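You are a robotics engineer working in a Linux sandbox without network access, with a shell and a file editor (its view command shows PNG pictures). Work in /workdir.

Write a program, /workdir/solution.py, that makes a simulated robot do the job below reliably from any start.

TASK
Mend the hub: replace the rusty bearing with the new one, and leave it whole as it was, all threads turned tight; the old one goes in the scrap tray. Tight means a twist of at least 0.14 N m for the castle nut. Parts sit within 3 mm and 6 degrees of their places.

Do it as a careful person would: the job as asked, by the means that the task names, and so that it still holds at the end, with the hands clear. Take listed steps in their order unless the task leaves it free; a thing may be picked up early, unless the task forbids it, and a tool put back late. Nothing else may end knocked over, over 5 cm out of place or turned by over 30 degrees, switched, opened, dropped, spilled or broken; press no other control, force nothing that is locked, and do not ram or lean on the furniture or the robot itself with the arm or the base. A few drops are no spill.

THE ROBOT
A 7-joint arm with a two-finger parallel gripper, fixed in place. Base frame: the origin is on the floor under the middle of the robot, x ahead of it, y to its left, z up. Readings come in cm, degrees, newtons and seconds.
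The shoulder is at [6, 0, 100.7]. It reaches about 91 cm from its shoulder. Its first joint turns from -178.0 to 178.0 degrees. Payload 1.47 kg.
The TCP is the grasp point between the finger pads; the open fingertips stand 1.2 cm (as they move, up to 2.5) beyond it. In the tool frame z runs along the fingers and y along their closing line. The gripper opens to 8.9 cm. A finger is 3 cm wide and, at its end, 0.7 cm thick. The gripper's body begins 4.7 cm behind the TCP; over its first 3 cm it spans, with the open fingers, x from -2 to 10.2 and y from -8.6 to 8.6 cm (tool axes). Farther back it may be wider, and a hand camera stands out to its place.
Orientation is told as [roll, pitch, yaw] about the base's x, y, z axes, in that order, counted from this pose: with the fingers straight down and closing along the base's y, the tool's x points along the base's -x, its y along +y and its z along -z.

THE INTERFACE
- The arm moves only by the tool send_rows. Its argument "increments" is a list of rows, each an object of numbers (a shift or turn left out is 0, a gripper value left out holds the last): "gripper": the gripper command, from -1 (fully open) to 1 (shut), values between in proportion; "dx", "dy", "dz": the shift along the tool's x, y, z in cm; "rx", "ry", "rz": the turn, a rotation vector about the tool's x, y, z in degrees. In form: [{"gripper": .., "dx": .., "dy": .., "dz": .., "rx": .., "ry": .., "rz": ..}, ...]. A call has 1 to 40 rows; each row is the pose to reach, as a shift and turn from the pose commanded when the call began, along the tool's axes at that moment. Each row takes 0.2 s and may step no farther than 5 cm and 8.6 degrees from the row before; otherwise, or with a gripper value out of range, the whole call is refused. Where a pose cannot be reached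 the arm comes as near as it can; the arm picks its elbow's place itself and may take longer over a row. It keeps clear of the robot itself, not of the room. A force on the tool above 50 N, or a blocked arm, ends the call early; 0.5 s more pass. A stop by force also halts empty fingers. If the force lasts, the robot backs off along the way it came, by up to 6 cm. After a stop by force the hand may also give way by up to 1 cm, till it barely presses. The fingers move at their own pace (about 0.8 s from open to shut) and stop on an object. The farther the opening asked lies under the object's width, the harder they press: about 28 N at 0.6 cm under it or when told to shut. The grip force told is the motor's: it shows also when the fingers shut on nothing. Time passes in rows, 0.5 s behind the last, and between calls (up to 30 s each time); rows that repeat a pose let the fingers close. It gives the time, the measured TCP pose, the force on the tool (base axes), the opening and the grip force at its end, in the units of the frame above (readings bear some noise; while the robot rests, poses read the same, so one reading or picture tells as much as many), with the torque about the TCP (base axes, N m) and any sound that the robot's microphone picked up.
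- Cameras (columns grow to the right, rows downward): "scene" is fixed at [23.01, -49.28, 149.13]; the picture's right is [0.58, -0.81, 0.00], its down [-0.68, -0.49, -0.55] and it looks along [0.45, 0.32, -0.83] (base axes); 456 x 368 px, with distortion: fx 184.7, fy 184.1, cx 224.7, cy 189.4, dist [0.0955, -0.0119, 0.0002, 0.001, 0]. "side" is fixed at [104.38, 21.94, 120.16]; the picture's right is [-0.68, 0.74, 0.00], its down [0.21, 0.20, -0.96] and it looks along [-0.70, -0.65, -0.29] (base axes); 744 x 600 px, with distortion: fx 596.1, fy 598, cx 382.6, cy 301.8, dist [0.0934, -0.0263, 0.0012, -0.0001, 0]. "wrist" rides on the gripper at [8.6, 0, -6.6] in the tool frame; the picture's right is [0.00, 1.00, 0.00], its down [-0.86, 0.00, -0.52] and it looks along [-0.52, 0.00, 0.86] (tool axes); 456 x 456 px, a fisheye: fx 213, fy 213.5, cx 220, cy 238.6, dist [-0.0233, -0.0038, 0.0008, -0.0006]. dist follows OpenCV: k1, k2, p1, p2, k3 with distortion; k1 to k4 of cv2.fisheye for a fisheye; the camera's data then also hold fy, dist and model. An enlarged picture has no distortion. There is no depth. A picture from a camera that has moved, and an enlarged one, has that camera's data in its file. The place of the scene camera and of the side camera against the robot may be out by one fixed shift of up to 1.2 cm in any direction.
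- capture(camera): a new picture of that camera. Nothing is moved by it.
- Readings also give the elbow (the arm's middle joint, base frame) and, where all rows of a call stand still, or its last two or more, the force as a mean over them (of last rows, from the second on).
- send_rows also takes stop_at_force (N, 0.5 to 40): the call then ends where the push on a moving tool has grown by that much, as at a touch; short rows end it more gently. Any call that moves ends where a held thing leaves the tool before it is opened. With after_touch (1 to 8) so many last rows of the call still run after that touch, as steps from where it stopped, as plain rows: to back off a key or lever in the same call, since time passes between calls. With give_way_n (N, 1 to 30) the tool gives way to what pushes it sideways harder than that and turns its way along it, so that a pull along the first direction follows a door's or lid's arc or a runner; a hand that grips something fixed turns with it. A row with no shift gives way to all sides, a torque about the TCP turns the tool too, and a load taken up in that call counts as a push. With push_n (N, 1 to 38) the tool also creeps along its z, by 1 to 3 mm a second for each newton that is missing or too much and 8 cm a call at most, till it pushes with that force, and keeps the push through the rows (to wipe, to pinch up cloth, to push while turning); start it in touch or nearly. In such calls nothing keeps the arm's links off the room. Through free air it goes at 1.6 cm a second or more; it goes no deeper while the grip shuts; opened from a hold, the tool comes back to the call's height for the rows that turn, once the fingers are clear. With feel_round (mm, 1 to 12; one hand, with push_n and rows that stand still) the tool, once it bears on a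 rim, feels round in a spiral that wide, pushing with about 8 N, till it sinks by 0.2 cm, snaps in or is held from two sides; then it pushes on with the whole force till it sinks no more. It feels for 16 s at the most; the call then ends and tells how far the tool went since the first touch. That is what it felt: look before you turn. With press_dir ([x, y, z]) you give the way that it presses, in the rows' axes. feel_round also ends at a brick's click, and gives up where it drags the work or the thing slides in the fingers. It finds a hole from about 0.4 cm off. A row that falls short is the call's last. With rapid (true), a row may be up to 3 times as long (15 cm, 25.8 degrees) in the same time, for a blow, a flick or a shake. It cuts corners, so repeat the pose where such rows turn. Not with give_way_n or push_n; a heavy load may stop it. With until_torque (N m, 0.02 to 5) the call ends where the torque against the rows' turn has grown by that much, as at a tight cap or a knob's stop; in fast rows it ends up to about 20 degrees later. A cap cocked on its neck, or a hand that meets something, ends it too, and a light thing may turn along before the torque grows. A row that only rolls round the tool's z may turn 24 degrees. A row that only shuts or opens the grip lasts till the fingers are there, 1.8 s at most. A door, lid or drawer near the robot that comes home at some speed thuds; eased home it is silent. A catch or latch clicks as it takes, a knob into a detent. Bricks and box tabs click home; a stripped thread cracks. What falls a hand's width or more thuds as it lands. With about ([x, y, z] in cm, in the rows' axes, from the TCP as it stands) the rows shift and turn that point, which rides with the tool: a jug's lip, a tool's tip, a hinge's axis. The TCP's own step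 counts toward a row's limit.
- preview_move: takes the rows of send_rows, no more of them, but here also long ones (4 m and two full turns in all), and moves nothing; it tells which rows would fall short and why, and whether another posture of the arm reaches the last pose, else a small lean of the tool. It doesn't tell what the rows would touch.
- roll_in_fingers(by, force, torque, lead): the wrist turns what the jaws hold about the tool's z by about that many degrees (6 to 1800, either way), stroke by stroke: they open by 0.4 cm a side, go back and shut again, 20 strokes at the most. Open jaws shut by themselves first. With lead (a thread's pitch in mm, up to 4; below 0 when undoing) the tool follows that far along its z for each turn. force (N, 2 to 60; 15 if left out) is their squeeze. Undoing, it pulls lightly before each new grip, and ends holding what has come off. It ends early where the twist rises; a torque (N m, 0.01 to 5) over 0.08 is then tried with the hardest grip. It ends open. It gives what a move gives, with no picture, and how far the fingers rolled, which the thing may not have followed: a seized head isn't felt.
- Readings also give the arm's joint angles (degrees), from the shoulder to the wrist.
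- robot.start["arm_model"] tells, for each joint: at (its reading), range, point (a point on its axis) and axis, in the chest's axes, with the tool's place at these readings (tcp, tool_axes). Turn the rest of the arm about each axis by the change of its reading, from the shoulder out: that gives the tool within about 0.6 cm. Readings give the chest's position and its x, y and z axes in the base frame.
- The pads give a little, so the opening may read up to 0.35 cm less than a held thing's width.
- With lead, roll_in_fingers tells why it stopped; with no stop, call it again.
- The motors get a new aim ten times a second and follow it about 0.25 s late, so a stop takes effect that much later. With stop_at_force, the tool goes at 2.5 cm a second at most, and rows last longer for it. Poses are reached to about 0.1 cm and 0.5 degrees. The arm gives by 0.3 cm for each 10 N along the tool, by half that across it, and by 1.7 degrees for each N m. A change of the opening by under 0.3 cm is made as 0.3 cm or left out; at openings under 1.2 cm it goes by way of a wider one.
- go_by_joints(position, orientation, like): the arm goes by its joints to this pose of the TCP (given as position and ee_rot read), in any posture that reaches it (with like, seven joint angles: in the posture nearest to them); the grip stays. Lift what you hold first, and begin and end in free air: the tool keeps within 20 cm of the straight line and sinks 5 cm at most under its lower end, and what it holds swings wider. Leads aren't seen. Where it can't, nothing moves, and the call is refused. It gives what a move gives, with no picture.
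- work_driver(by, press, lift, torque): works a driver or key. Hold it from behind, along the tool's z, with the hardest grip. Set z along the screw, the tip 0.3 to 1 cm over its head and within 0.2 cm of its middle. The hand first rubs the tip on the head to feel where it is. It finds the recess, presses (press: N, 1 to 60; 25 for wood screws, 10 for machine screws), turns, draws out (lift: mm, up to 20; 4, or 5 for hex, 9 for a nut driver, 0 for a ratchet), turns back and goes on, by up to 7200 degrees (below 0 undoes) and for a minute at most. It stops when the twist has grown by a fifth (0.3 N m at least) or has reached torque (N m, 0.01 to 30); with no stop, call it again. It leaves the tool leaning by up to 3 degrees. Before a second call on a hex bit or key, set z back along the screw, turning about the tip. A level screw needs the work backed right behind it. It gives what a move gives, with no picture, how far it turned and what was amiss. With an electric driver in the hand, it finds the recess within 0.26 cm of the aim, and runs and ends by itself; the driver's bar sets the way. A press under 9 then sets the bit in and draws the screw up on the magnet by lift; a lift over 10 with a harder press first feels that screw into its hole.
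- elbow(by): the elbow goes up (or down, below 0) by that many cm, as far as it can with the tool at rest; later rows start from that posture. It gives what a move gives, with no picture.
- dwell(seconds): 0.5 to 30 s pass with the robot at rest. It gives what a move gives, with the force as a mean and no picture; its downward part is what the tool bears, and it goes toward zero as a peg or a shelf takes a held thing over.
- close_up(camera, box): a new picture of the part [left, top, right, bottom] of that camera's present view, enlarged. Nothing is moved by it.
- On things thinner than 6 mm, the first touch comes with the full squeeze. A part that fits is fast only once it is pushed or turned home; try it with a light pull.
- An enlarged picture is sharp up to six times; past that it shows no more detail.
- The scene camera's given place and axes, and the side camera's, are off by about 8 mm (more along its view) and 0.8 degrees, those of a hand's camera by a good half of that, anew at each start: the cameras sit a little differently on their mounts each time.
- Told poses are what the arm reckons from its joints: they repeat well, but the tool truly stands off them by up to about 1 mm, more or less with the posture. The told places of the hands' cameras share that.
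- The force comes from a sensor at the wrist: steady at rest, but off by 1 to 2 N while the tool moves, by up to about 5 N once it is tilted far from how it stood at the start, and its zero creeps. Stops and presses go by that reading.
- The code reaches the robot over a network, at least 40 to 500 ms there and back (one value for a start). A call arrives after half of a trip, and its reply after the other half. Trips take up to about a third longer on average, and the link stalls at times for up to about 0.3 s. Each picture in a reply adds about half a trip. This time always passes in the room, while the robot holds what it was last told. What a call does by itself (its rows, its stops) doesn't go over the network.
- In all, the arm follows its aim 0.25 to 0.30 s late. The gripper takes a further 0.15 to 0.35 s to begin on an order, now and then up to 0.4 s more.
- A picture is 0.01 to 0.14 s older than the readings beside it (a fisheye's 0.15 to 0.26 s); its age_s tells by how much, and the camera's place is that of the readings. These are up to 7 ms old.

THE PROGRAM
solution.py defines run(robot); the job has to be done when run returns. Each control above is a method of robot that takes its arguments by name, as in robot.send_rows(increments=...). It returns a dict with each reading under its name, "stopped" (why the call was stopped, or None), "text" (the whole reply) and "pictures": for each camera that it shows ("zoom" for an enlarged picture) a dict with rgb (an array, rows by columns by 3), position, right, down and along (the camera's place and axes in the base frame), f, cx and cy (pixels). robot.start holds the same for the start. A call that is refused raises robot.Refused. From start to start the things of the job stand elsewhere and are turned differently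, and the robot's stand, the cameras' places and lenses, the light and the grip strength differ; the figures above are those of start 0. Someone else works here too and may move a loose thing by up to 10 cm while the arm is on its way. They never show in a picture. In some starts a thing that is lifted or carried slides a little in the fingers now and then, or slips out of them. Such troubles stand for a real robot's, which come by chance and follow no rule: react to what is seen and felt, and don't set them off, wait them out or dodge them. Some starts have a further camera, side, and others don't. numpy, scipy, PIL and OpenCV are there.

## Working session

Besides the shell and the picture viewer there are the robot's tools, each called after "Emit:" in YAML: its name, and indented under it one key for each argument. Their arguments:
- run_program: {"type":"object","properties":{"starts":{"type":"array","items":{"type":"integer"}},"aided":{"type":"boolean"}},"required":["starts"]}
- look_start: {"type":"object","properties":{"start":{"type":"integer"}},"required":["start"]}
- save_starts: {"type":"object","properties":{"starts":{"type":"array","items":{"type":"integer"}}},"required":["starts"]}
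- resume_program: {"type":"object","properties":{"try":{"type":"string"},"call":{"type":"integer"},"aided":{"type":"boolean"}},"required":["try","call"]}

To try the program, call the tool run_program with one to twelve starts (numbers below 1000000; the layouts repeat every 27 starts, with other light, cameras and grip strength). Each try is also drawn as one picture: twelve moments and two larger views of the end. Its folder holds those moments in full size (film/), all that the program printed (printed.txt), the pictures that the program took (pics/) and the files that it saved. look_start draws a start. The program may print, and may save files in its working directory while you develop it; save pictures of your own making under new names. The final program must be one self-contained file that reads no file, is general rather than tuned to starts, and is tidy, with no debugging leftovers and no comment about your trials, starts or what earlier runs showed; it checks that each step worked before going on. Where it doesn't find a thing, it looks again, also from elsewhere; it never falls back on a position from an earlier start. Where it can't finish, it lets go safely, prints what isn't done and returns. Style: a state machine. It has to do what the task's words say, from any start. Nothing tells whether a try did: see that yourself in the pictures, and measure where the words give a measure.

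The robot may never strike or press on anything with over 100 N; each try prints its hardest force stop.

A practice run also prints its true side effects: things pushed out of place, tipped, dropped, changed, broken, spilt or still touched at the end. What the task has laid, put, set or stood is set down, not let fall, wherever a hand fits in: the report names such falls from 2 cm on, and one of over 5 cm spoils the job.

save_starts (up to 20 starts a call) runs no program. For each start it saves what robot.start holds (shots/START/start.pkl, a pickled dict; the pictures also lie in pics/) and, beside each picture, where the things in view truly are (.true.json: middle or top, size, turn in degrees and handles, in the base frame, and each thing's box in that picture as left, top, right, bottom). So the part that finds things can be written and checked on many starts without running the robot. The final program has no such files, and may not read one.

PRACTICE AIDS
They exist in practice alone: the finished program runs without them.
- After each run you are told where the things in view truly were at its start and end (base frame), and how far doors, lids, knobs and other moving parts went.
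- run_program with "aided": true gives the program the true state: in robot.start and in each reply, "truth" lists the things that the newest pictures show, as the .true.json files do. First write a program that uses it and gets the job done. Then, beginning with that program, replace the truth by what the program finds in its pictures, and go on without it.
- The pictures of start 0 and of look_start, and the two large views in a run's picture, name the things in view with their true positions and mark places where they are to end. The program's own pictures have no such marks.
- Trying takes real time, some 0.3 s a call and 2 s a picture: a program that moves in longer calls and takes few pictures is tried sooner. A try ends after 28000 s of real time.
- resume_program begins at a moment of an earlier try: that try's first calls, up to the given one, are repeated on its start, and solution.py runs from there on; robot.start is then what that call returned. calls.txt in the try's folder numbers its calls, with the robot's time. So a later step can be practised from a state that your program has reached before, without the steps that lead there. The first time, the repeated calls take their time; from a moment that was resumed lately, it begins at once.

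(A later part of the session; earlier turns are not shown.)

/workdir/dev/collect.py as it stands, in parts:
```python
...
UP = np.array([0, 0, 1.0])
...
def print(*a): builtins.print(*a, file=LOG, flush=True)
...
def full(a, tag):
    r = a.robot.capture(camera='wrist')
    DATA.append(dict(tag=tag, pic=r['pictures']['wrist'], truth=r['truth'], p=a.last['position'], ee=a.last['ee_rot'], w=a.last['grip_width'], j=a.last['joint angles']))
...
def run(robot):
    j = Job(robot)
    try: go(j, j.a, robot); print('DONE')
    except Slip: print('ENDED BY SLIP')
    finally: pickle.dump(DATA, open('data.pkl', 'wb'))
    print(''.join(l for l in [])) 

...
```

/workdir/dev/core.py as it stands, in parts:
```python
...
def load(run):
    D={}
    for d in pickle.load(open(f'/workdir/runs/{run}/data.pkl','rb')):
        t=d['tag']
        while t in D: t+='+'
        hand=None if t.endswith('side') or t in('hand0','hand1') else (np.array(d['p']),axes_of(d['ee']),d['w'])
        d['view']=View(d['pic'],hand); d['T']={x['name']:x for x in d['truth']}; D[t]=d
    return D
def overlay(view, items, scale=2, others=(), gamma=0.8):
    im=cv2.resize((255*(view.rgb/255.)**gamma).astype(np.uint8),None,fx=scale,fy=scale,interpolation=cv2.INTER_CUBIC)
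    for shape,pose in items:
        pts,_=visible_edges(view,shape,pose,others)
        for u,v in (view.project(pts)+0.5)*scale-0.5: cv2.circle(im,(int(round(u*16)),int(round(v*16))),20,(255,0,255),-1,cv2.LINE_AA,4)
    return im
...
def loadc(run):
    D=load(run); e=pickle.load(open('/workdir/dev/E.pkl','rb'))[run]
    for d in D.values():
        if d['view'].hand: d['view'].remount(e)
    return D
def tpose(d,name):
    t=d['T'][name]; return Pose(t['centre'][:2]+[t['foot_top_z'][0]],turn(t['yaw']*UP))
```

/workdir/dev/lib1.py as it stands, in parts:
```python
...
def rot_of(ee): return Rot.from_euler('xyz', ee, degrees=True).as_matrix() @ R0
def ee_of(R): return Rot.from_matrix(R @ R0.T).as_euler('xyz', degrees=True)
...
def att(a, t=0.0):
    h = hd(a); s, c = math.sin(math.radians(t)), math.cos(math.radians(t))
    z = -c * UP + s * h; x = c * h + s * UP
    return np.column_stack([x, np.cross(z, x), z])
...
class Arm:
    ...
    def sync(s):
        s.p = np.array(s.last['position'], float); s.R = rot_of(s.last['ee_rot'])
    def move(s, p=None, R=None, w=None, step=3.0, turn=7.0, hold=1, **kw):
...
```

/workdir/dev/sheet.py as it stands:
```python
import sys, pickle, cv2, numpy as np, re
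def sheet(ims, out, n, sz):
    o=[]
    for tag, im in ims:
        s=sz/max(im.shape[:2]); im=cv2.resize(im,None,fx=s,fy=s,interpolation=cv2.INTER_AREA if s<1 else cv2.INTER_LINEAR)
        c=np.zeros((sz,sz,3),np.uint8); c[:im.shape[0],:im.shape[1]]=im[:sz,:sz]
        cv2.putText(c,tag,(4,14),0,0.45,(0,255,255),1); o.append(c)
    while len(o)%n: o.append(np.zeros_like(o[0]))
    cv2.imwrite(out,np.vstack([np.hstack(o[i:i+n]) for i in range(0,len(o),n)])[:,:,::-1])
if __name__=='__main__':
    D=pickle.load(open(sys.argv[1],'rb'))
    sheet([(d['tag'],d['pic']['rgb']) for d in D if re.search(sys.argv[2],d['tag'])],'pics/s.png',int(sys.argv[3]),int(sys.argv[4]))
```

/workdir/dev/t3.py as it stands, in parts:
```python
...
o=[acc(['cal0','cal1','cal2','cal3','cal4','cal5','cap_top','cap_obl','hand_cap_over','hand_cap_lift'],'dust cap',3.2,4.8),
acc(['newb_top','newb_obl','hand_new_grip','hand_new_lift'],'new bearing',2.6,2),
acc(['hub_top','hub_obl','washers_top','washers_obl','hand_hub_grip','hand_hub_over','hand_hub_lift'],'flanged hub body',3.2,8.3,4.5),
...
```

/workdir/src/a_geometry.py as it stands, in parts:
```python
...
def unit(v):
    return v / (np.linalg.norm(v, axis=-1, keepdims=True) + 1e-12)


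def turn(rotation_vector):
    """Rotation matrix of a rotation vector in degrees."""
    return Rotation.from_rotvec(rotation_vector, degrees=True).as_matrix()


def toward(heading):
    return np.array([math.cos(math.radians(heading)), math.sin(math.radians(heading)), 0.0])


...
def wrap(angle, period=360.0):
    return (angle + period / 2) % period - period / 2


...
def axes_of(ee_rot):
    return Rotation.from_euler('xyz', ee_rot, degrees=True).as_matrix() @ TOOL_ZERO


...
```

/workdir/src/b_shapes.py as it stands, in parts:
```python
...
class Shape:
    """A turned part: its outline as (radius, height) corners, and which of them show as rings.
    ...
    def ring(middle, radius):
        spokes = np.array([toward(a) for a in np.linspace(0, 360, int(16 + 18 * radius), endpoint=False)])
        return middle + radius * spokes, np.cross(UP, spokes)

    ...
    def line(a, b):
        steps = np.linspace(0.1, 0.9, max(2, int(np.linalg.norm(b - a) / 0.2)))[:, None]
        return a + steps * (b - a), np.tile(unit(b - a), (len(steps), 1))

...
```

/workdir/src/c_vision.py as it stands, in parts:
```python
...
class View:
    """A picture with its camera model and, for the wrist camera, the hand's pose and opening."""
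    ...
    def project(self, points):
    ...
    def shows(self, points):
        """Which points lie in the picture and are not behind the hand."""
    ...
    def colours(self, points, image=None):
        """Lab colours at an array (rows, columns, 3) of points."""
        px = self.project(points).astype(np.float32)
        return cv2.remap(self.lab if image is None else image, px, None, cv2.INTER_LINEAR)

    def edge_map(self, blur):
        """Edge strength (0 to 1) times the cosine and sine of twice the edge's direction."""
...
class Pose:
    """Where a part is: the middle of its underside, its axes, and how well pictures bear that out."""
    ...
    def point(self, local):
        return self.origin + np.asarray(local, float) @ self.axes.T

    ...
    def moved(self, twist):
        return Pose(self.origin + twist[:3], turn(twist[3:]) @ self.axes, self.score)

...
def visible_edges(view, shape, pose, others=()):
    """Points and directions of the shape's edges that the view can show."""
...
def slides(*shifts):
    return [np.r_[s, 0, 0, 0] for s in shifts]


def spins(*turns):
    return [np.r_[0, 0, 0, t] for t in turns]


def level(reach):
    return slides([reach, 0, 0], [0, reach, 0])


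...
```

View /workdir/pics/s1.png

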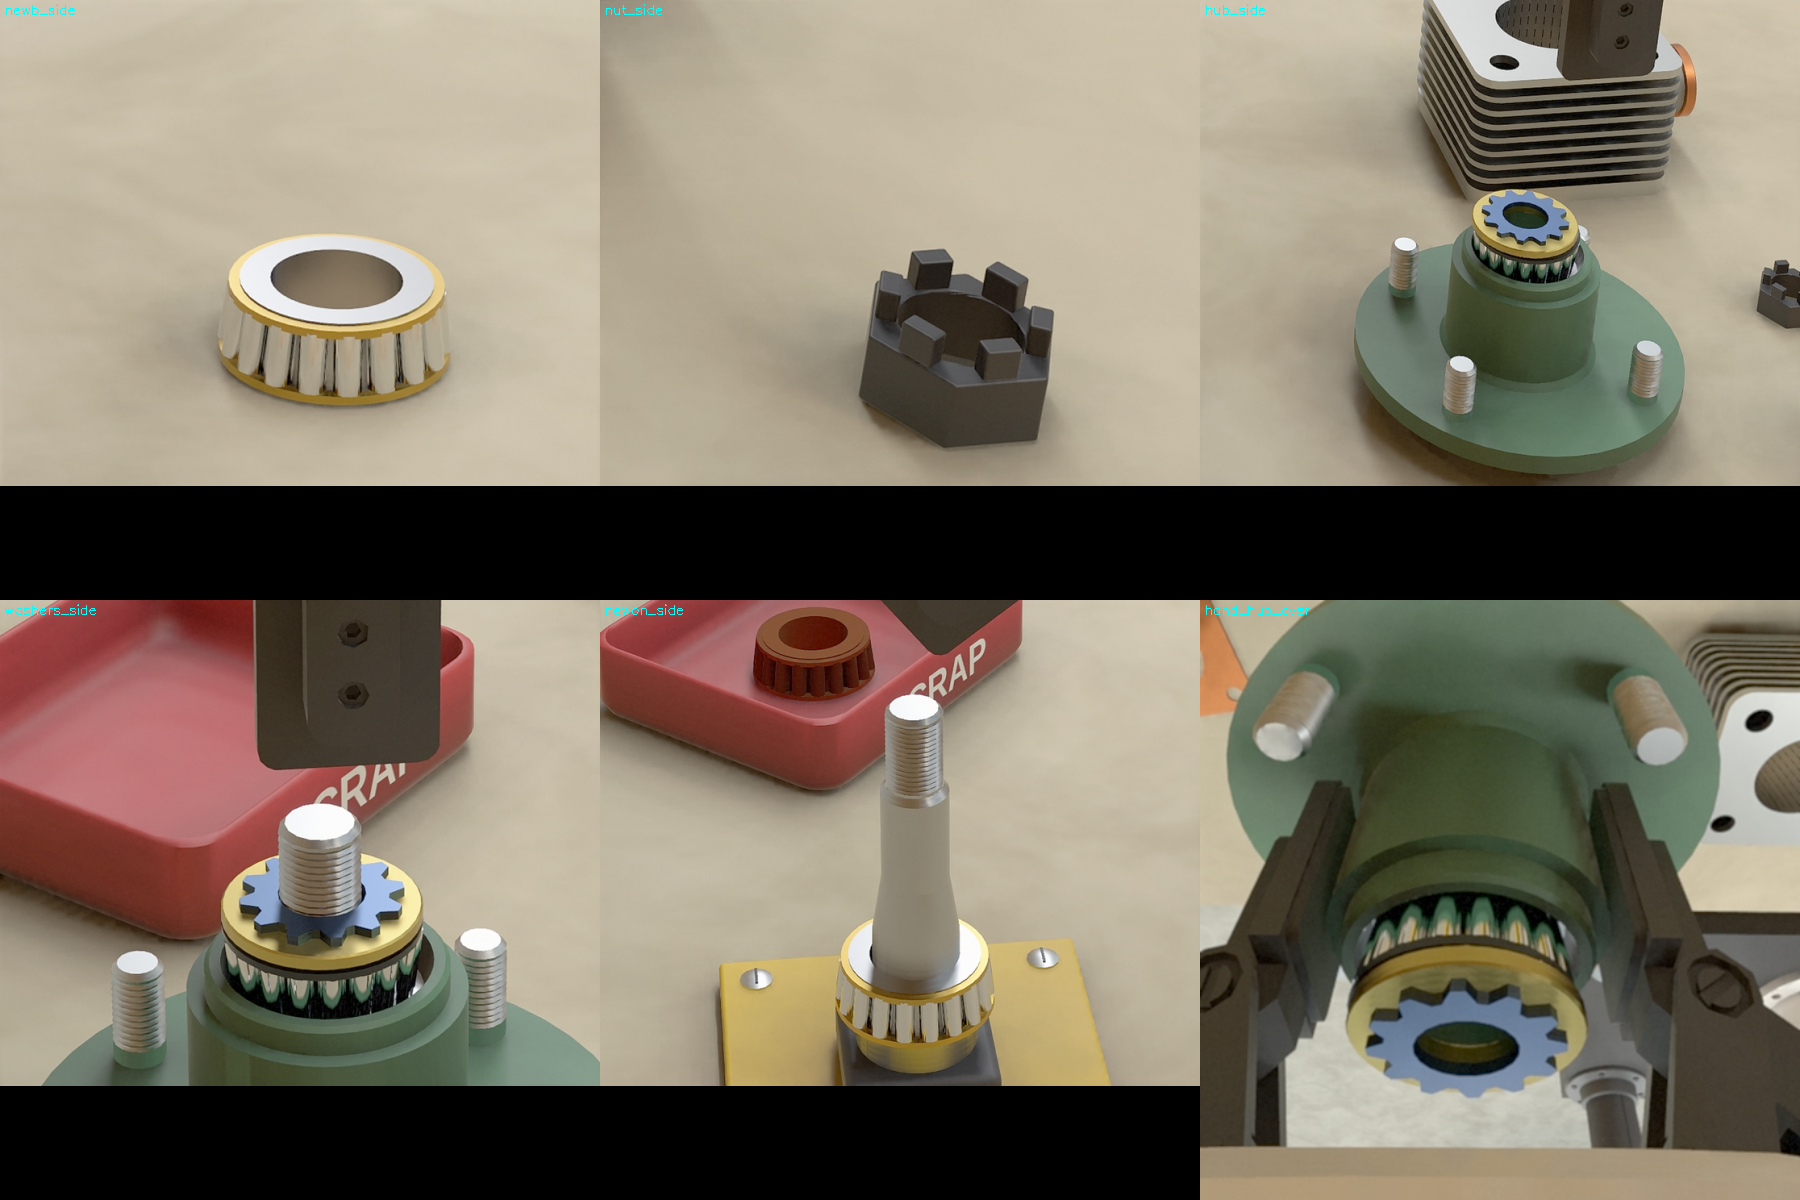

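```bash
cd /workdir; cat >> src/b_shapes.py <<'E'
class Stamped(Shape):
    """A flat part with a round hole: slabs of (corners, foot, top) that stand on one another."""

    def __init__(self, slabs, bore):
        self.radius = max(np.linalg.norm(corners, axis=1).max() for corners, _, _ in slabs)
        self.height, self.bore, self.walls = slabs[-1][2], bore, ()
        self.tops = np.zeros((201, 201), np.float32)
        parts = [self.ring(h * UP, bore) for h in (0, slabs[0][2])]
        for corners, foot, top in slabs:
            cv2.fillPoly(self.tops, [np.round(corners[:, :2] * 50 + 100).astype(np.int32)], top)
            for a, b in zip(corners, np.roll(corners, 1, axis=0)):
                parts.append(self.line(a + top * UP, b + top * UP))
                if top - foot > 0.4:
                    parts.append(self.line(a + foot * UP, a + top * UP))
                if top - foot > 0.8:
                    parts.append(self.line(a + foot * UP, b + foot * UP))
        cv2.circle(self.tops, (100, 100), round(bore * 50), 0, -1)
        self.tops = cv2.erode(self.tops, np.ones((3, 3), np.uint8))
        self.points, self.directions = map(np.vstack, zip(*parts))

    def contains(self, points):
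        x, y = (np.clip(points[..., i] * 50 + 100.5, 0, 200).astype(int) for i in (0, 1))
        return (points[..., 2] > 0.02) & (points[..., 2] < self.tops[y, x] - 0.02)


def castle_nut():
    slabs = [(np.array([1.385 * toward(a) for a in range(30, 390, 60)]), 0, 1.1)]
    tooth = np.array([[0.86, -0.25, 0], [1.18, -0.25, 0], [1.18, 0.25, 0], [0.86, 0.25, 0]])
    return Stamped(slabs + [(tooth @ turn(a * UP), 1.1, 1.6) for a in range(0, 360, 60)], 0.83)


def toothed_washer():
    tooth = ((1.28, -10), (1.6, -4), (1.6, 4), (1.28, 10))
    return Stamped([(np.array([r * toward(a + b) for a in range(0, 360, 30) for r, b in tooth]), 0, 0.2)], 0.84)


CAP = Shape([(2.5, 0), (2.72, 0), (2.72, 0.15), (2.6, 0.2), (2.51, 4.08), (1.5, 4.3), (0, 4.4), (0, 4.25),
             (2.4, 3.95)], rings=(0, 1, 2, 4), walls=[(3, 4)])
NUT = castle_nut()
LOCK_WASHER = toothed_washer()
WASHER = Shape([(0.85, 0), (1.95, 0), (1.95, 0.3), (0.85, 0.3)], rings=(1, 2, 3))
OUTER_BEARING = Shape([(1.0, 0), (1.7, 0), (1.97, 1.5), (1.97, 1.7), (1.0, 1.7)], rings=(0, 1, 3, 4), walls=[(1, 2)])
BEARING = Shape([(1.26, 0), (2.26, 0), (2.27, 0.15), (2.09, 1.5), (1.9, 1.5), (1.9, 1.58), (1.26, 1.58)],
                rings=(0, 1, 3, 5, 6), walls=[(2, 3)])
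HUB = Shape([(2.3, 0), (3.2, 0), (3.2, 1.35), (6.19, 1.35), (6.19, 2.2), (2.7, 2.2), (2.7, 5.9), (2.45, 5.9),
             (2.45, 6.5), (2.1, 6.5)], rings=(3, 4, 6, 9), walls=[(5, 6)], studs=(4.95, 0.45, 2.2, 4.6))
SPINDLE = Shape([(0, 0), (1.7, 0), (1.7, 3.4), (1.24, 3.4), (1.24, 5.2), (0.98, 7.5), (0.98, 10.1), (0.8, 10.25),
                 (0.8, 12.8), (0.66, 12.95), (0, 12.95)], rings=(8, 9), walls=[(7, 8)])


E
cat > dev/t4.py <<'E'
from core import *
o=[]
def crop(view,im,c,half):
    u,v=view.project(c)*2; h=half*2*view.focal[0]/((c-view.eye)@view.axes[2]); 
    return cv2.getRectSubPix(im,(int(2*h),int(2*h)),(float(u),float(v)))
for run in('021_start18','021_start10'):
  D=loadc(run)
  for t,name,sh,half,yaw in [('cap_obl','dust cap',CAP,4,0),('hand_cap_over','dust cap',CAP,4.5,0),('nut_obl','castle nut',NUT,2,1),('hand_nut_over','castle nut',NUT,2,1),('nuton_obl','castle nut',NUT,2.2,1),
      ('hub_obl','toothed lock washer',LOCK_WASHER,2.3,1),('hand_hub_over','toothed lock washer',LOCK_WASHER,2.3,1),('hand_hub_over','spindle washer',WASHER,2.4,0),('hand_hub_over','flanged hub body',HUB,6.5,1),
      ('newb_obl','new bearing',BEARING,3,0),('hand_new_over','new bearing',BEARING,3,0),('hand_old_over','rusty bearing',BEARING,3,0),('old_obl','rusty bearing',BEARING,3,0),('washers_obl',None,SPINDLE,2,0),('washers_top',None,SPINDLE,2,0)]:
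    d=D[t]; v=d['view']
    P=tpose(d,name) if name else Pose(D['cal0']['T']['dust cap']['centre'][:2]+[74])
    if name: P.origin[2]=d['T'][name]['centre'][2]-sh.height/2
    fr=level(0.5)+(slides([0,0,0.4]) if t.startswith('hand') else [])+(spins([0,0,15]) if yaw else [])
    oth=[]
    if sh is WASHER: oth=[(LOCK_WASHER,last)]
    if t=='old_obl' or t=='nuton_obl': oth=[(SPINDLE,Pose(D['cal0']['T']['dust cap']['centre'][:2]+[74]))]
    p=fit([v],sh,P,fr,oth); last=p
    print(run[4:],t,name,p.origin-P.origin,round(wrap(p.yaw-P.yaw),1),round(p.score,2))
    if run.endswith('18'): o.append((t,crop(v,overlay(v,[(sh,p)],others=oth,gamma=0.65),p.point([0,0,sh.height*(0.5 if name else 0.97)]),half)))
sheet(o,'/workdir/pics/s.png',5,380)
E
cd dev; python3 t4.py
```

```text
start18 cap_obl dust cap [-0.04 -0.1   0.  ] 0.0 0.3
start18 hand_cap_over dust cap [ 0.1  -0.08  0.01] 0.0 0.42
start18 nut_obl castle nut [ 0.03 -0.12  0.  ] -0.2 0.27
start18 hand_nut_over castle nut [-0.13 -0.1  -0.17] 0.1 0.24
start18 nuton_obl castle nut [ 0.05 -0.07  0.  ] -0.2 0.21
start18 hub_obl toothed lock washer [-0.01 -0.02  0.  ] 3.9 0.59
start18 hand_hub_over toothed lock washer [ 0.11 -0.03  0.04] 3.6 0.47
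start18 hand_hub_over spindle washer [-0.06 -0.03 -0.08] 0.0 0.54
start18 hand_hub_over flanged hub body [ 0.02 -0.09 -0.14] 1.1 0.33
start18 newb_obl new bearing [ 0.04 -0.1   0.  ] 0.0 0.69
start18 hand_new_over new bearing [ 0.01  0.   -0.06] 0.0 0.59
start18 hand_old_over rusty bearing [ 0.   -0.07 -0.14] 0.0 0.44
start18 old_obl rusty bearing [-0.04 -0.07  0.  ] 0.0 0.42
start18 washers_obl None [-0.01 -0.07  0.  ] 0.0 0.58
start18 washers_top None [-0.   -0.07  0.  ] 0.0 0.67
start10 cap_obl dust cap [-0.07  0.03  0.  ] 0.0 0.3
start10 hand_cap_over dust cap [ 0.04 -0.2   0.07] 0.0 0.42
start10 nut_obl castle nut [-0.01 -0.05  0.  ] 0.2 0.26
start10 hand_nut_over castle nut [-0.13  0.05 -0.17] -0.1 0.23
start10 nuton_obl castle nut [ 0.01 -0.09  0.  ] 1.5 0.17
start10 hub_obl toothed lock washer [-0.05 -0.04  0.  ] 3.7 0.59
start10 hand_hub_over toothed lock washer [-0.06 -0.06 -0.01] 3.7 0.45
start10 hand_hub_over spindle washer [-0.09  0.06 -0.07] 0.0 0.55
start10 hand_hub_over flanged hub body [-0.03 -0.01 -0.2 ] 0.2 0.32
start10 newb_obl new bearing [-0.02 -0.02  0.  ] 0.0 0.65
start10 hand_new_over new bearing [-0.06 -0.02  0.02] 0.0 0.57
start10 hand_old_over rusty bearing [-0.09 -0.02  0.02] 0.0 0.41
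start10 old_obl rusty bearing [ 0.01 -0.04  0.  ] 0.0 0.41
start10 washers_obl None [-0.07 -0.01  0.  ] 0.0 0.6
start10 washers_top None [-0.11 -0.    0.  ] 0.0 0.67
```

View /workdir/pics/s.png

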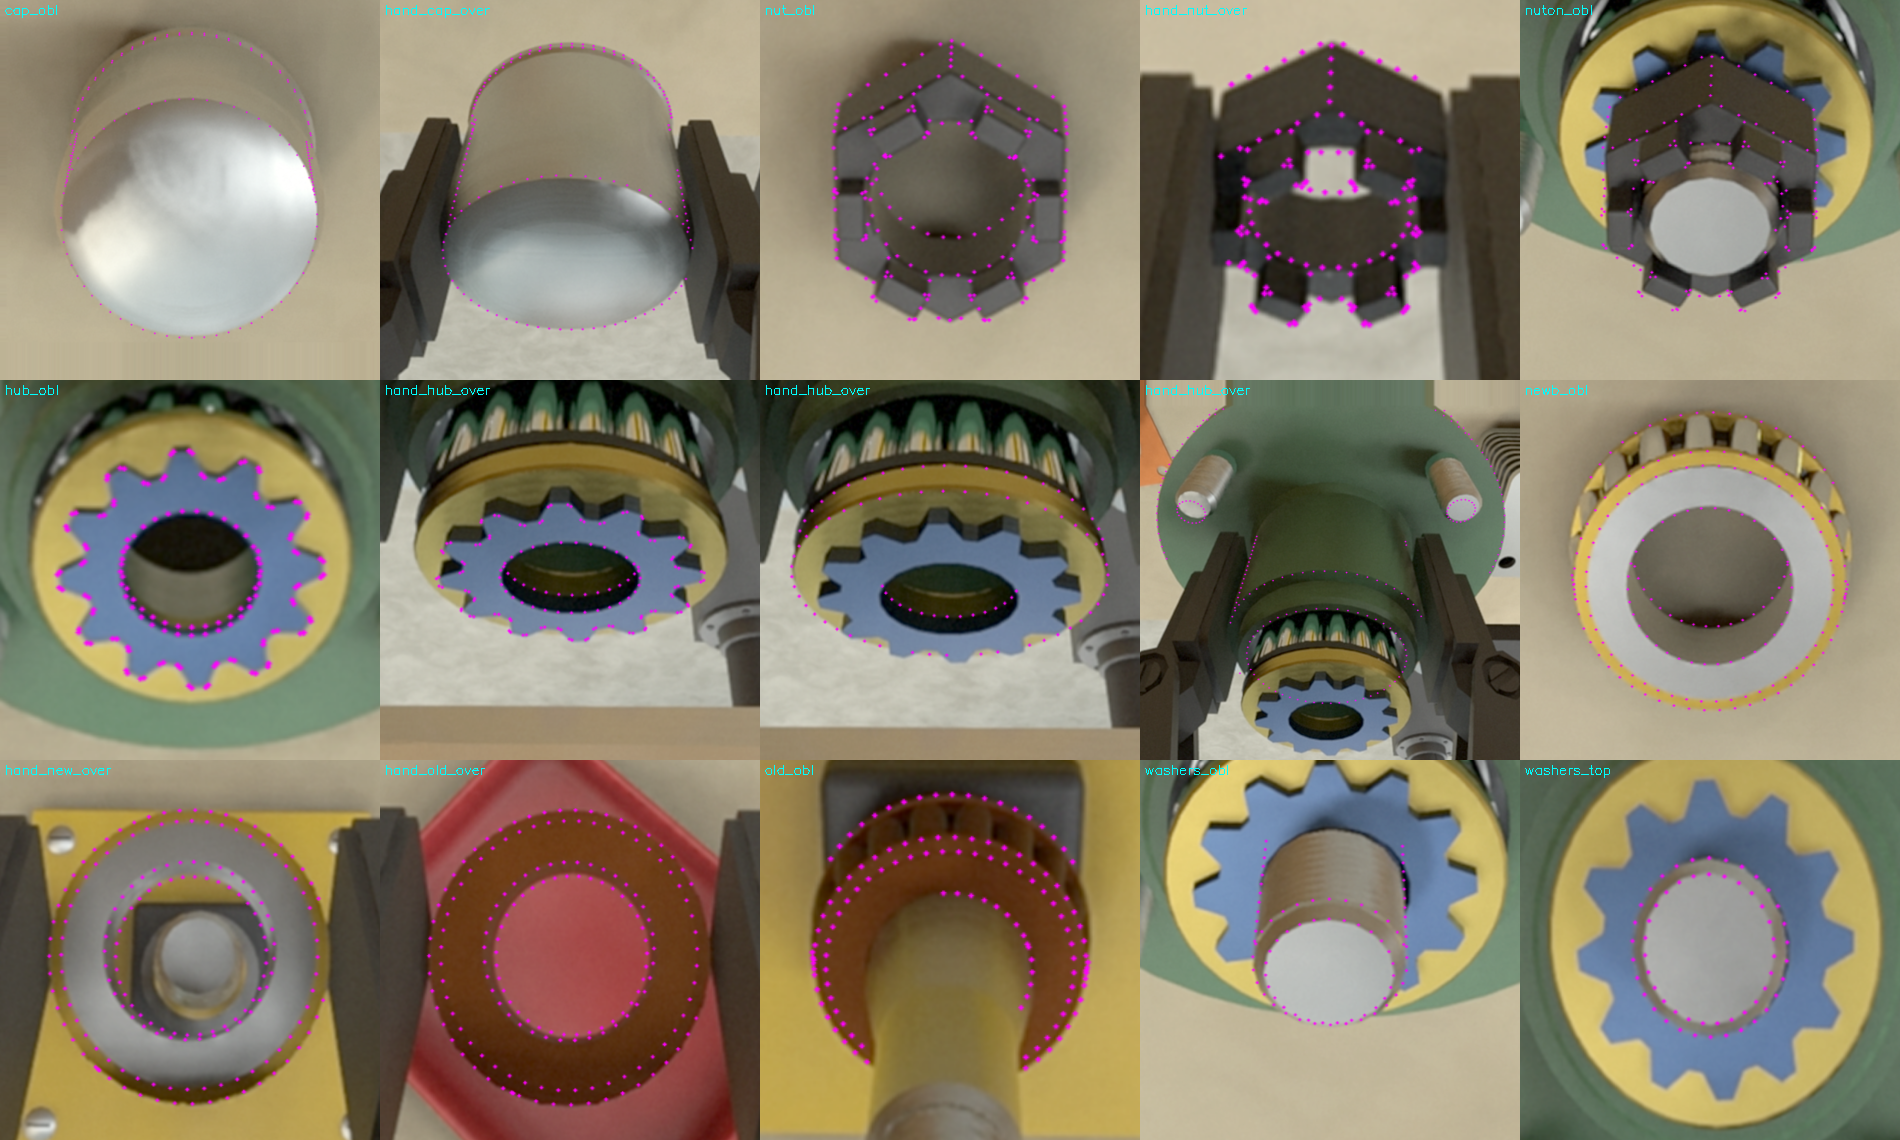

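```bash
cd /workdir; cat > dev/t5.py <<'E'
from core import *
from scipy.optimize import minimize
DD=[loadc(r) for r in('021_start18','021_start10')]
def score(v,pts,dirs):
    px=v.project(pts); al=unit(v.project(pts+0.01*dirs)-px)
    n=np.column_stack([al[:,1]**2-al[:,0]**2,-2*al[:,0]*al[:,1]])
    return (cv2.remap(v.edge_map(1),px[None].astype(np.float32),None,1)[0]*n).sum(1).mean()
def tune(make,x0,cases,name,yaw,steps=0.015):
    x=np.array(x0,float)
    for it in range(3):
        sh=make(x); items=[]
        for D in DD:
            for tags in cases:
                vs=[D[t]['view'] for t in tags]; P=tpose(D[tags[0]],name); P.origin[2]=D[tags[0]]['T'][name]['centre'][2]-sh.height/2
                if yaw: P=P.moved(np.r_[0,0,0,0,0,yaw])
                p=fit(vs,sh,P,level(0.3)+slides([0,0,0.2])+(spins([0,0,4]) if yaw else [])); items+=[(v,p) for v in vs]
                if it==2: print('   ',tags,p.origin-P.origin,round(p.score,3))
        f=lambda x: (lambda s: np.mean([score(v,*visible_edges(v,s,p)) for v,p in items]))(make(x))
        for k in range(len(x)):
            st=steps[k] if np.ndim(steps) else steps
            c=[x+np.eye(len(x))[k]*st*d for d in range(-4,5)]; sc=np.convolve([f(y) for y in c],[1,2,1],'valid'); x=c[1+int(np.argmax(sc))]
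        print(name,x.round(3).tolist(),round(f(x),3))
def nut(x):
    slabs = [(np.array([x[0] * toward(a) for a in range(30, 390, 60)]), 0, x[1])]
    tooth = np.array([[x[2], -x[4], 0], [x[3], -x[4], 0], [x[3], x[4], 0], [x[2], x[4], 0]])
    return Stamped(slabs + [(tooth @ turn(a * UP), x[1], x[6]) for a in range(0, 360, 60)], x[5])
tune(nut,[1.385,1.1,0.86,1.18,0.25,0.83,1.6],[('nut_top','nut_obl'),('hand_nut_over',)],'castle nut',0.01)
def lock(x):
    tooth = ((x[0], -x[1]), (x[2], -x[3]), (x[2], x[3]), (x[0], x[1]))
    return Stamped([(np.array([r * toward(a + b) for a in range(0, 360, 30) for r, b in tooth]), 0, x[5])], x[4])
tune(lock,[1.28,10,1.6,4,0.84,0.2],[('hub_top','hub_obl'),('hand_hub_over',)],'toothed lock washer',3.7,[.01,.5,.01,.5,.01,.015])
tune(lambda x:Shape([(0.85, 0), (x[0], 0), (x[0], x[1]), (0.85, x[1])], rings=(1, 2)),[1.95,.3],[('hub_top','hub_obl'),('washers_top','washers_obl')],'spindle washer',0)
hub=lambda x:Shape([(2.3, 0), (3.2, 0), (3.2, x[1]), (x[0], x[1]), (x[0], 2.2), (x[2], 2.2), (x[2], x[3]), (x[4], x[3]),(x[4], 6.5), (x[5], 6.5)], rings=(3, 4, 6, 9), walls=[(5, 6)], studs=(x[6], x[7], 2.2, x[8]))
tune(hub,[6.19,1.35,2.7,5.9,2.45,2.1,4.95,.45,4.6],[('hub_top','hub_obl'),('cal0','cal1','cal2','cal4','cal5'),('hand_hub_over',)],'flanged hub body',0.01,0.02)
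cap=lambda x:Shape([(2.5, 0), (x[0], 0), (x[0], x[1]), (x[2], x[1]+.03), (x[3], x[4]), (1.5, 4.3), (0, 4.4), (0, 4.25),(2.4, 3.95)], rings=(1, 2, 4), walls=[(3, 4)])
tune(cap,[2.72,.15,2.6,2.51,4.08],[('cap_top','cap_obl'),('cal0','cal1','cal2','cal4','cal5'),('hand_cap_over',)],'dust cap',0,0.02)
br=lambda x:Shape([(x[0], 0), (x[1], 0), (x[1], 0.15), (x[2], x[3]), (x[4], x[3]), (x[4], 1.6), (x[0], 1.6)],rings=(0, 1, 3, 5, 6), walls=[(2, 3)])
tune(br,[1.26,2.26,2.09,1.5,1.9],[('newb_top','newb_obl'),('hand_new_over',)],'new bearing',0,0.01)
E
cd dev; python3 t5.py
```

```text
castle nut [1.4, 1.1, 0.875, 1.135, 0.265, 0.86, 1.6] 0.252
castle nut [1.385, 1.07, 0.875, 1.12, 0.265, 0.875, 1.585] 0.256
    ('nut_top', 'nut_obl') [-0.01 -0.11 -0.09] 0.255
    ('hand_nut_over',) [-0.04 -0.09 -0.08] 0.269
    ('nut_top', 'nut_obl') [-0.02 -0.04 -0.02] 0.251
    ('hand_nut_over',) [-0.12  0.06 -0.14] 0.266
castle nut [1.385, 1.055, 0.89, 1.12, 0.265, 0.875, 1.57] 0.259
toothed lock washer [1.31, 11.5, 1.57, 2.5, 0.83, 0.2] 0.665
toothed lock washer [1.32, 13.0, 1.57, 1.5, 0.84, 0.2] 0.695
    ('hub_top', 'hub_obl') [-0.01 -0.02 -0.  ] 0.755
    ('hand_hub_over',) [ 0.05 -0.03  0.02] 0.59
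    ('hub_top', 'hub_obl') [-0.06 -0.03 -0.02] 0.755
    ('hand_hub_over',) [-0.06 -0.07 -0.01] 0.577
toothed lock washer [1.32, 14.0, 1.56, 1.5, 0.84, 0.2] 0.704
spindle washer [1.935, 0.3] 0.776
spindle washer [1.92, 0.315] 0.782
    ('hub_top', 'hub_obl') [-0.02 -0.02  0.07] 0.797
    ('washers_top', 'washers_obl') [-0.03 -0.    0.05] 0.759
    ('hub_top', 'hub_obl') [-0.05 -0.04  0.04] 0.795
    ('washers_top', 'washers_obl') [-0.02  0.   -0.  ] 0.756
spindle washer [1.92, 0.315] 0.786
flanged hub body [6.17, 1.41, 2.74, 5.94, 2.51, 2.08, 4.97, 0.51, 4.54] 0.457
flanged hub body [6.17, 1.47, 2.74, 5.94, 2.57, 2.06, 4.99, 0.53, 4.5] 0.469
    ('hub_top', 'hub_obl') [ 0.01 -0.08  0.05] 0.538
    ('cal0', 'cal1', 'cal2', 'cal4', 'cal5') [ 0.02 -0.08  0.03] 0.462
    ('hand_hub_over',) [ 0.04 -0.1  -0.15] 0.438
    ('hub_top', 'hub_obl') [-0.03 -0.04  0.05] 0.531
    ('cal0', 'cal1', 'cal2', 'cal4', 'cal5') [-0.06 -0.01  0.1 ] 0.442
    ('hand_hub_over',) [-0.01 -0.02 -0.14] 0.45
flanged hub body [6.17, 1.47, 2.74, 5.9, 2.63, 2.06, 4.99, 0.53, 4.46] 0.484
dust cap [2.76, 0.13, 2.66, 2.49, 4.1] 0.498
dust cap [2.78, 0.15, 2.72, 2.49, 4.1] 0.529
    ('cap_top', 'cap_obl') [ 0.02 -0.11  0.04] 0.447
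    ('cal0', 'cal1', 'cal2', 'cal4', 'cal5') [ 0.02 -0.07  0.01] 0.571
    ('hand_cap_over',) [ 0.04 -0.04 -0.04] 0.529
    ('cap_top', 'cap_obl') [-0.02 -0.03  0.08] 0.414
    ('cal0', 'cal1', 'cal2', 'cal4', 'cal5') [-0.07 -0.    0.08] 0.536
    ('hand_cap_over',) [-0.02 -0.08 -0.02] 0.527
dust cap [2.78, 0.15, 2.78, 2.49, 4.1] 0.539
new bearing [1.29, 2.27, 2.09, 1.5, 1.88] 0.661
new bearing [1.29, 2.27, 2.09, 1.51, 1.88] 0.663
    ('newb_top', 'newb_obl') [ 0.04 -0.11 -0.03] 0.703
    ('hand_new_over',) [ 0.01 -0.   -0.07] 0.616
    ('newb_top', 'newb_obl') [-0.   -0.02  0.01] 0.671
    ('hand_new_over',) [-0.06 -0.01 -0.02] 0.612
new bearing [1.29, 2.27, 2.09, 1.51, 1.88] 0.663
```

```bash
cd /workdir; cat > dev/t6.py <<'E'
from core import *
import json
rows=[]
for i in range(27):
    s=pickle.load(open(f'/workdir/shots/{i}/start.pkl','rb'))
    for cam in('wrist',):
        v=View(s['pictures'][cam],(np.array(s['position']),axes_of(s['ee_rot']),8.9))
        T={}
        for c in s['pictures']:
            j=json.load(open(f'/workdir/shots/{i}/pics/000_{c}.true.json')); j=j if isinstance(j,list) else j.get('things',j)
            T.update({t['name']:t for t in j})
        h=T['flanged hub body']; H=np.array(h['centre'][:2]+[74.]); U,V=toward(h['yaw']+90),toward(h['yaw']+180)
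        def col(P):
            P=np.array(P)[None]; ok=v.shows(P)[0]
            return np.median(v.colours(P,v.rgb)[0][ok],0).astype(float)+1 if ok.any() else np.full(3,np.nan)
        tb=col([H+u*U+w*V for u in range(-36,-8,3) for w in range(-2,10,3)])
        def rel(c): d=np.log(c/tb); return [d[1],d[0]-d[1],d[2]-d[1]]
        r=list(tb)+rel(col([H+5.6*UP+4.8*toward(h['yaw']+a) for a in(0,90,180,270,10,100,190,280)]))+rel(col([T['scrap']['top']]))+rel(col([H-26*U-10*V+6.6*UP+3.4*toward(h['yaw']+a) for a in(0,90,180,270)]))+rel(col([H-10.5*U+w*V+UP for w in(14,16,18,20,22,24)]))
        rows.append(r); 
R=np.array(rows)
print('table / flange l r b / tray / cyl / rack')
for q in(0,10,50,90,100): print(q,np.nanpercentile(R,q,axis=0))
print(np.sum(~np.isnan(R),0)); print(np.percentile(np.log(R[:,0]/R[:,1])[~np.isnan(R[:,0])],[0,50,100]),np.nanpercentile(np.log(R[:,2]/R[:,1]),[0,50,100]))
E
cd dev; python3 t6.py
```

```text
table / flange l r b / tray / cyl / rack
0 [134.   119.5   90.5   -0.68  -0.51  -0.15  -1.49   1.     0.18  -0.53  -0.1    0.01  -0.96   0.19  -0.36]
10 [139.3  125.6   96.8   -0.65  -0.48  -0.13  -1.36   1.16   0.19  -0.34  -0.08   0.11  -0.86   0.2   -0.32]
50 [159.5  141.   109.    -0.56  -0.46  -0.1   -1.28   1.22   0.23  -0.02  -0.04   0.15  -0.69   0.22  -0.25]
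90 [170.   153.2  121.1   -0.49  -0.37  -0.07  -1.18   1.3    0.26   0.28  -0.01   0.2   -0.52   0.26  -0.2 ]
100 [178.5  163.5  129.5   -0.45  -0.16  -0.06  -1.13   1.38   0.27   0.44   0.02   0.22  -0.47   0.26  -0.17]
[27 27 27 27 27 27 27 27 27 27 27 27 24 24 24]
[0.07 0.12 0.17] [-0.32 -0.25 -0.2 ]
```

```bash
cd /workdir; python3 - <<'E'
s=open('src/b_shapes.py').read()
s=s[:s.index('def castle_nut')]+'''def castle_nut():
    slabs = [(np.array([1.385 * toward(a) for a in range(30, 390, 60)]), 0, 1.07)]
    tooth = np.array([[0.88, -0.265, 0], [1.12, -0.265, 0], [1.12, 0.265, 0], [0.88, 0.265, 0]])
    return Stamped(slabs + [(tooth @ turn(a * UP), 1.07, 1.58) for a in range(0, 360, 60)], 0.87)


def toothed_washer():
    tooth = ((1.31, -13), (1.57, -2), (1.57, 2), (1.31, 13))
    return Stamped([(np.array([r * toward(a + b) for a in range(0, 360, 30) for r, b in tooth]), 0, 0.2)], 0.84)


CAP = Shape([(2.55, 0), (2.78, 0), (2.78, 0.15), (2.68, 0.2), (2.49, 4.1), (1.5, 4.3), (0, 4.4), (0, 4.25),
             (2.4, 3.95)], rings=(0, 1, 2, 4), walls=[(3, 4)])
NUT = castle_nut()
LOCK_WASHER = toothed_washer()
WASHER = Shape([(0.85, 0), (1.92, 0), (1.92, 0.3), (0.85, 0.3)], rings=(1, 2, 3))
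OUTER_BEARING = Shape([(1.0, 0), (1.7, 0), (1.97, 1.5), (1.97, 1.7), (1.0, 1.7)], rings=(0, 1, 3, 4), walls=[(1, 2)])
BEARING = Shape([(1.29, 0), (2.27, 0), (2.27, 0.15), (2.09, 1.51), (1.88, 1.51), (1.88, 1.6), (1.29, 1.6)],
                rings=(0, 1, 3, 5, 6), walls=[(2, 3)])
HUB = Shape([(2.3, 0), (3.2, 0), (3.2, 1.45), (6.17, 1.45), (6.17, 2.2), (2.74, 2.2), (2.74, 5.9), (2.5, 5.9),
             (2.5, 6.5), (2.08, 6.5)], rings=(3, 4, 6, 9), walls=[(5, 6)], studs=(4.99, 0.52, 2.2, 4.5))
SPINDLE = Shape([(0, 0), (1.7, 0), (1.7, 3.4), (1.24, 3.4), (1.24, 5.2), (0.98, 7.5), (0.98, 10.1), (0.8, 10.25),
                 (0.8, 12.8), (0.66, 12.95), (0, 12.95)], rings=(8, 9), walls=[(7, 8)])


'''
open('src/b_shapes.py','w').write(s)
E
cat > dev/t7.py <<'E'
from core import *
from scipy import ndimage
def grid(c,half,cell):
    g=np.arange(-half,half+1e-6,cell); return np.stack(np.broadcast_arrays(c[0]+g[:,None],c[1]+g[None,:],c[2]),-1)
def tints(view,table):
    d=np.log((cv2.GaussianBlur(view.rgb.astype(np.float32),(0,0),1.0)+2)/table)
    return d[...,1],d[...,0]-d[...,1],d[...,2]-d[...,1]
def foreign(view,table):
    l,r,b=tints(view,table)
    g=np.hypot(cv2.Sobel(l,cv2.CV_32F,1,0),cv2.Sobel(l,cv2.CV_32F,0,1))/8
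    m=(np.hypot(r,b)>0.1)|(l<-0.8)|(l>0.35)|(g>0.06)
    m=cv2.morphologyEx(m.astype(np.uint8),cv2.MORPH_CLOSE,np.ones((5,5),np.uint8))
    return m
o=[]
for run in('021_start18','021_start10','021_start2'):
    D=loadc(run); H=np.array(D['cal0']['T']['dust cap']['centre'][:2]+[74.])
    V=[D['wide%d'%k]['view'] for k in range(6)]
    P=grid(H,45,0.5); near=grid(H,24,2)
    import time; t=time.time()
    M=[]
    for v in V:
        table=np.median(v.colours(near,v.rgb)[v.shows(near)],0)+2; M.append(foreign(v,table.astype(np.float32)))
    print(table)
    top=np.zeros(P.shape[:2]); alive=np.ones(P.shape[:2],bool)
    for h in np.r_[0.3,1:10,10:30:2]:
        X=P[alive][None]+h*UP; free=0; 
        for v,m in zip(V,M): free=free+(v.shows(X)&(v.colours(X,m)==0))
        alive[alive]=free[0]==0; top[alive]=h+1
    print(time.time()-t)
    im=V[0].rgb.copy(); im[M[0]>0,2]=255; o.append(('m',im))
    im=V[2].rgb.copy(); im[M[2]>0,2]=255; o.append(('m',im))
    o.append(('h',cv2.applyColorMap(np.clip(top[::-1,::-1]*18,0,255).astype(np.uint8),cv2.COLORMAP_TURBO)[:,:,::-1]))
sheet(o,'/workdir/pics/s.png',3,400)
E
cd dev; sed -i 's/return cv2.remap(self.lab if image is None else image, px, None, cv2.INTER_LINEAR)/return cv2.remap(self.lab if image is None else image, px, None, cv2.INTER_LINEAR)/' ../src/c_vision.py; python3 t7.py
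```

```text
[152. 139. 107.]
1.1688945293426514
[130. 117.  94.]
1.4280693531036377
[150. 124.  91.]
1.129887342453003
```

View /workdir/pics/s.png

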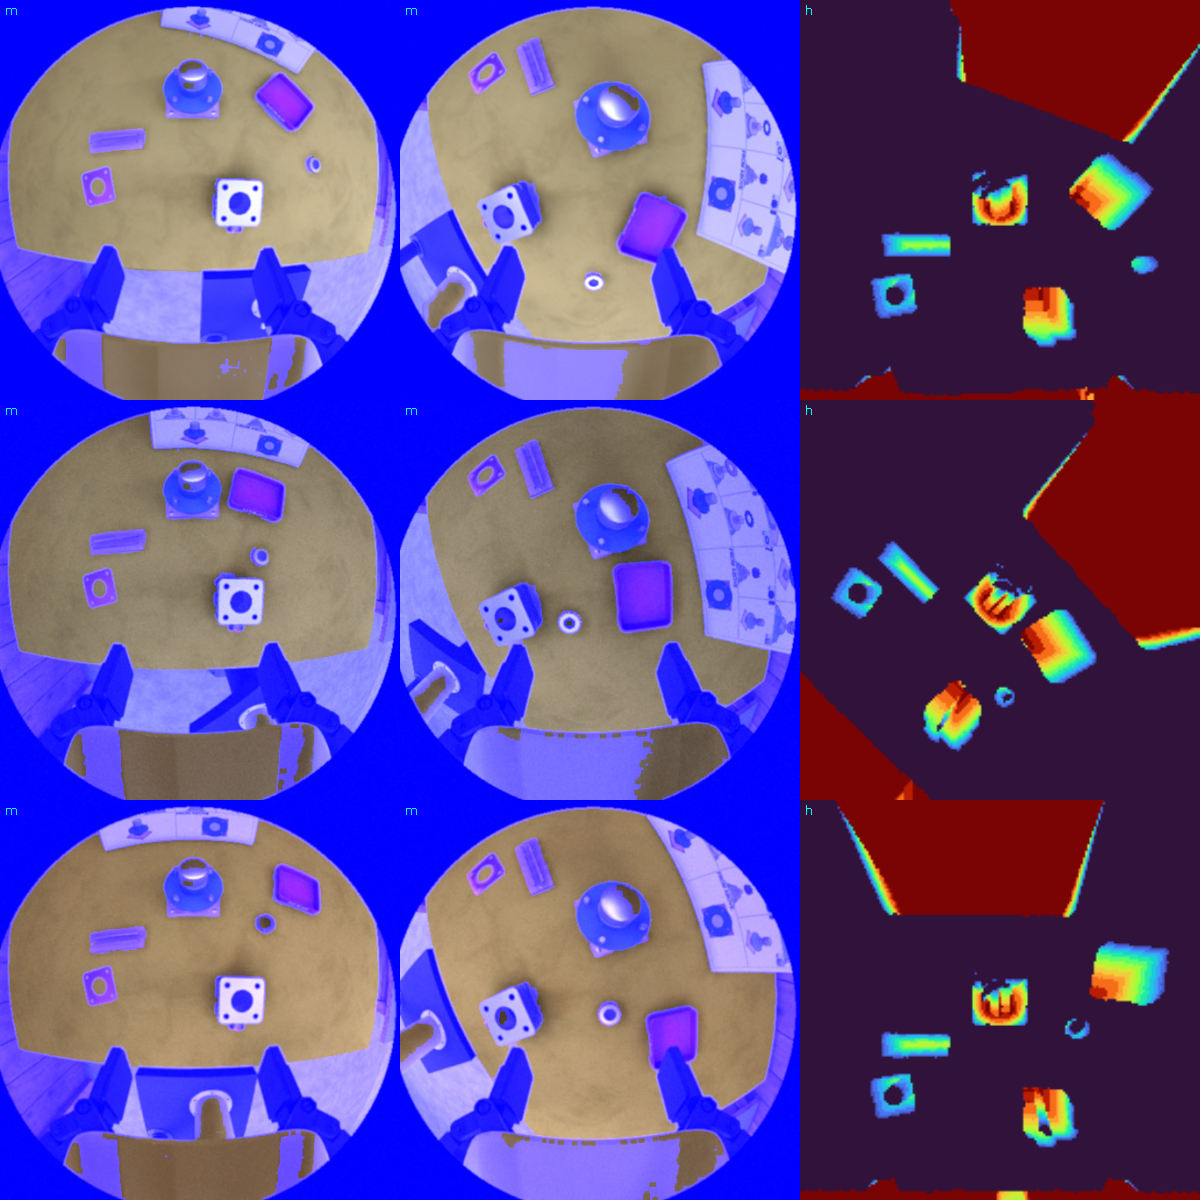

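```bash
cd /workdir; cat dev/lib1.py > solution.py; cat >> solution.py <<'E'
def run(robot):
    a = Arm(robot); a.verbose = False
    a.last = robot.go_by_joints(position=[40, 5, 108], orientation=list(ee_of(att(0, 20))), like=[5, 0, 0, 100, 0, 60, 0]); a.sync()
    def rows(ps):
        o = []
        for p, R in ps:
            d = a.R.T @ (np.array(p) - a.p); r = Rot.from_matrix(a.R.T @ R).as_rotvec(degrees=True)
            o.append(dict(dx=d[0], dy=d[1], dz=d[2], rx=r[0], ry=r[1], rz=r[2]))
        return o
    for ps in ([([60, 5, 92], att(0)), ([60, 5, 80], att(0, 52))], [([60, 5, 92], att(0)), ([90, 5, 92], att(0)), ([60, 5, 92], att(0))], [([50, 5, 92], att(80, 52)), ([50, 5, 78], att(80, 52)), ([50, 5, 92], att(-80, 52))]):
        r = robot.preview_move(increments=rows(ps)); print({k: v for k, v in r.items() if k != 'truth'})
    for tgt in ([63, 5, 95], [55, 15, 92], [70, 15, 93]):
        tgt = np.array(tgt, float); o = []
        a.move(tgt, att(0))
        for k in range(5):
            e = a.last['position'] - tgt; o.append((np.round(e, 2).tolist(), np.round(Rot.from_matrix(rot_of(a.last['ee_rot']) @ att(0).T).as_rotvec(degrees=True), 1).tolist()))
            a.sync(); a.move(tgt, att(0))
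        print(o); o = []
        for k in range(1, 4):
            a.move(tgt - k * UP, step=0.3); o.append(np.round(a.last['position'] - tgt + k * UP, 2).tolist())
        print(' down', o)
E
```

```text
(no output)
```

Emit:
run_program:
  starts: [2]
  aided: true

```text
start 2: the program ran to its end; ended at 42 s after 31 calls; force stops 0; side effects: none; picture: runs/022_start2/film.png
truly, at the start (base frame, cm): new bearing middle [56.4, -12.6, 74.8], turned 94.0 degrees; flanged hub body middle [63.0, 5.0, 80.6], turned -90.0 degrees; dust cap middle [63.0, 5.0, 85.5], turned -90.0 degrees; scrap top [68.1, -23.1, 74.4], turned -99.0 degrees; finned cylinder middle [37.0, -5.0, 77.3], turned 0.0 degrees; copper head gasket middle [41.0, 29.0, 74.1], turned -80.0 degrees
truly, at the end (base frame, cm): new bearing middle [56.4, -12.6, 74.8], turned 94.0 degrees; flanged hub body middle [63.0, 5.0, 80.6], turned -90.0 degrees; dust cap middle [63.0, 5.0, 85.5], turned -90.0 degrees; scrap top [68.1, -23.1, 74.4], turned -99.0 degrees; leaflet middle [91.7, 9.3, 87.3], turned -91.0 degrees; copper head gasket middle [41.0, 29.0, 74.1], turned -80.0 degrees; finned cylinder middle [37.0, -5.0, 77.3], turned 0.0 degrees; scrap tray middle [68.1, -23.1, 75.5], turned -99.0 degrees
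{'stopped': None, 'text': 'every row is in reach', 'every row is in reach': '', 'pictures': {}}
{'stopped': None, 'text': 'would fall short: row 2, 3 (row 2: the arm is stretched; short by 13.7 cm and 0.0 degrees; another posture of the arm reaches the last pose)', 'would fall short': 'row 2, 3 (row 2: the arm is stretched; short by 13.7 cm and 0.0 degrees; another posture of the arm reaches the last pose)', 'pictures': {}}
{'stopped': None, 'text': 'every row is in reach', 'every row is in reach': '', 'pictures': {}}
[([-0.04, 0.05, -0.15], [0.1, 0.0, 0.1]), ([-0.02, 0.05, 0.05], [0.1, -0.1, 0.1]), ([0.0, 0.0, 0.01], [-0.3, 0.1, 0.1]), ([0.01, 0.01, 0.01], [-0.3, 0.1, 0.1]), ([0.01, 0.0, 0.01], [0.2, 0.2, 0.1])]
 down [[0.03, -0.01, 0.01], [0.04, 0.0, 0.01], [-0.01, -0.01, -0.06]]
[([0.04, 0.03, 0.04], [0.3, -0.3, -0.4]), ([0.05, 0.01, -0.1], [-0.3, 0.1, 0.1]), ([-0.01, 0.0, 0.02], [0.2, 0.2, -0.0]), ([-0.03, 0.01, 0.02], [-0.2, -0.4, 0.1]), ([-0.01, 0.0, 0.01], [0.2, 0.2, 0.1])]
 down [[0.01, -0.06, -0.03], [0.05, -0.04, 0.0], [0.01, -0.07, -0.02]]
[([-0.03, -0.14, -0.03], [-0.1, 0.2, -0.3]), ([0.07, 0.05, 0.02], [0.0, -0.4, 0.2]), ([-0.04, 0.02, 0.0], [-0.1, 0.1, -0.3]), ([-0.04, 0.02, 0.0], [-0.1, 0.1, 0.2]), ([0.1, -0.07, -0.02], [-0.1, 0.1, 0.2])]
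 down [[-0.03, 0.01, 0.03], [-0.03, -0.01, 0.02], [-0.06, 0.04, 0.04]]
```

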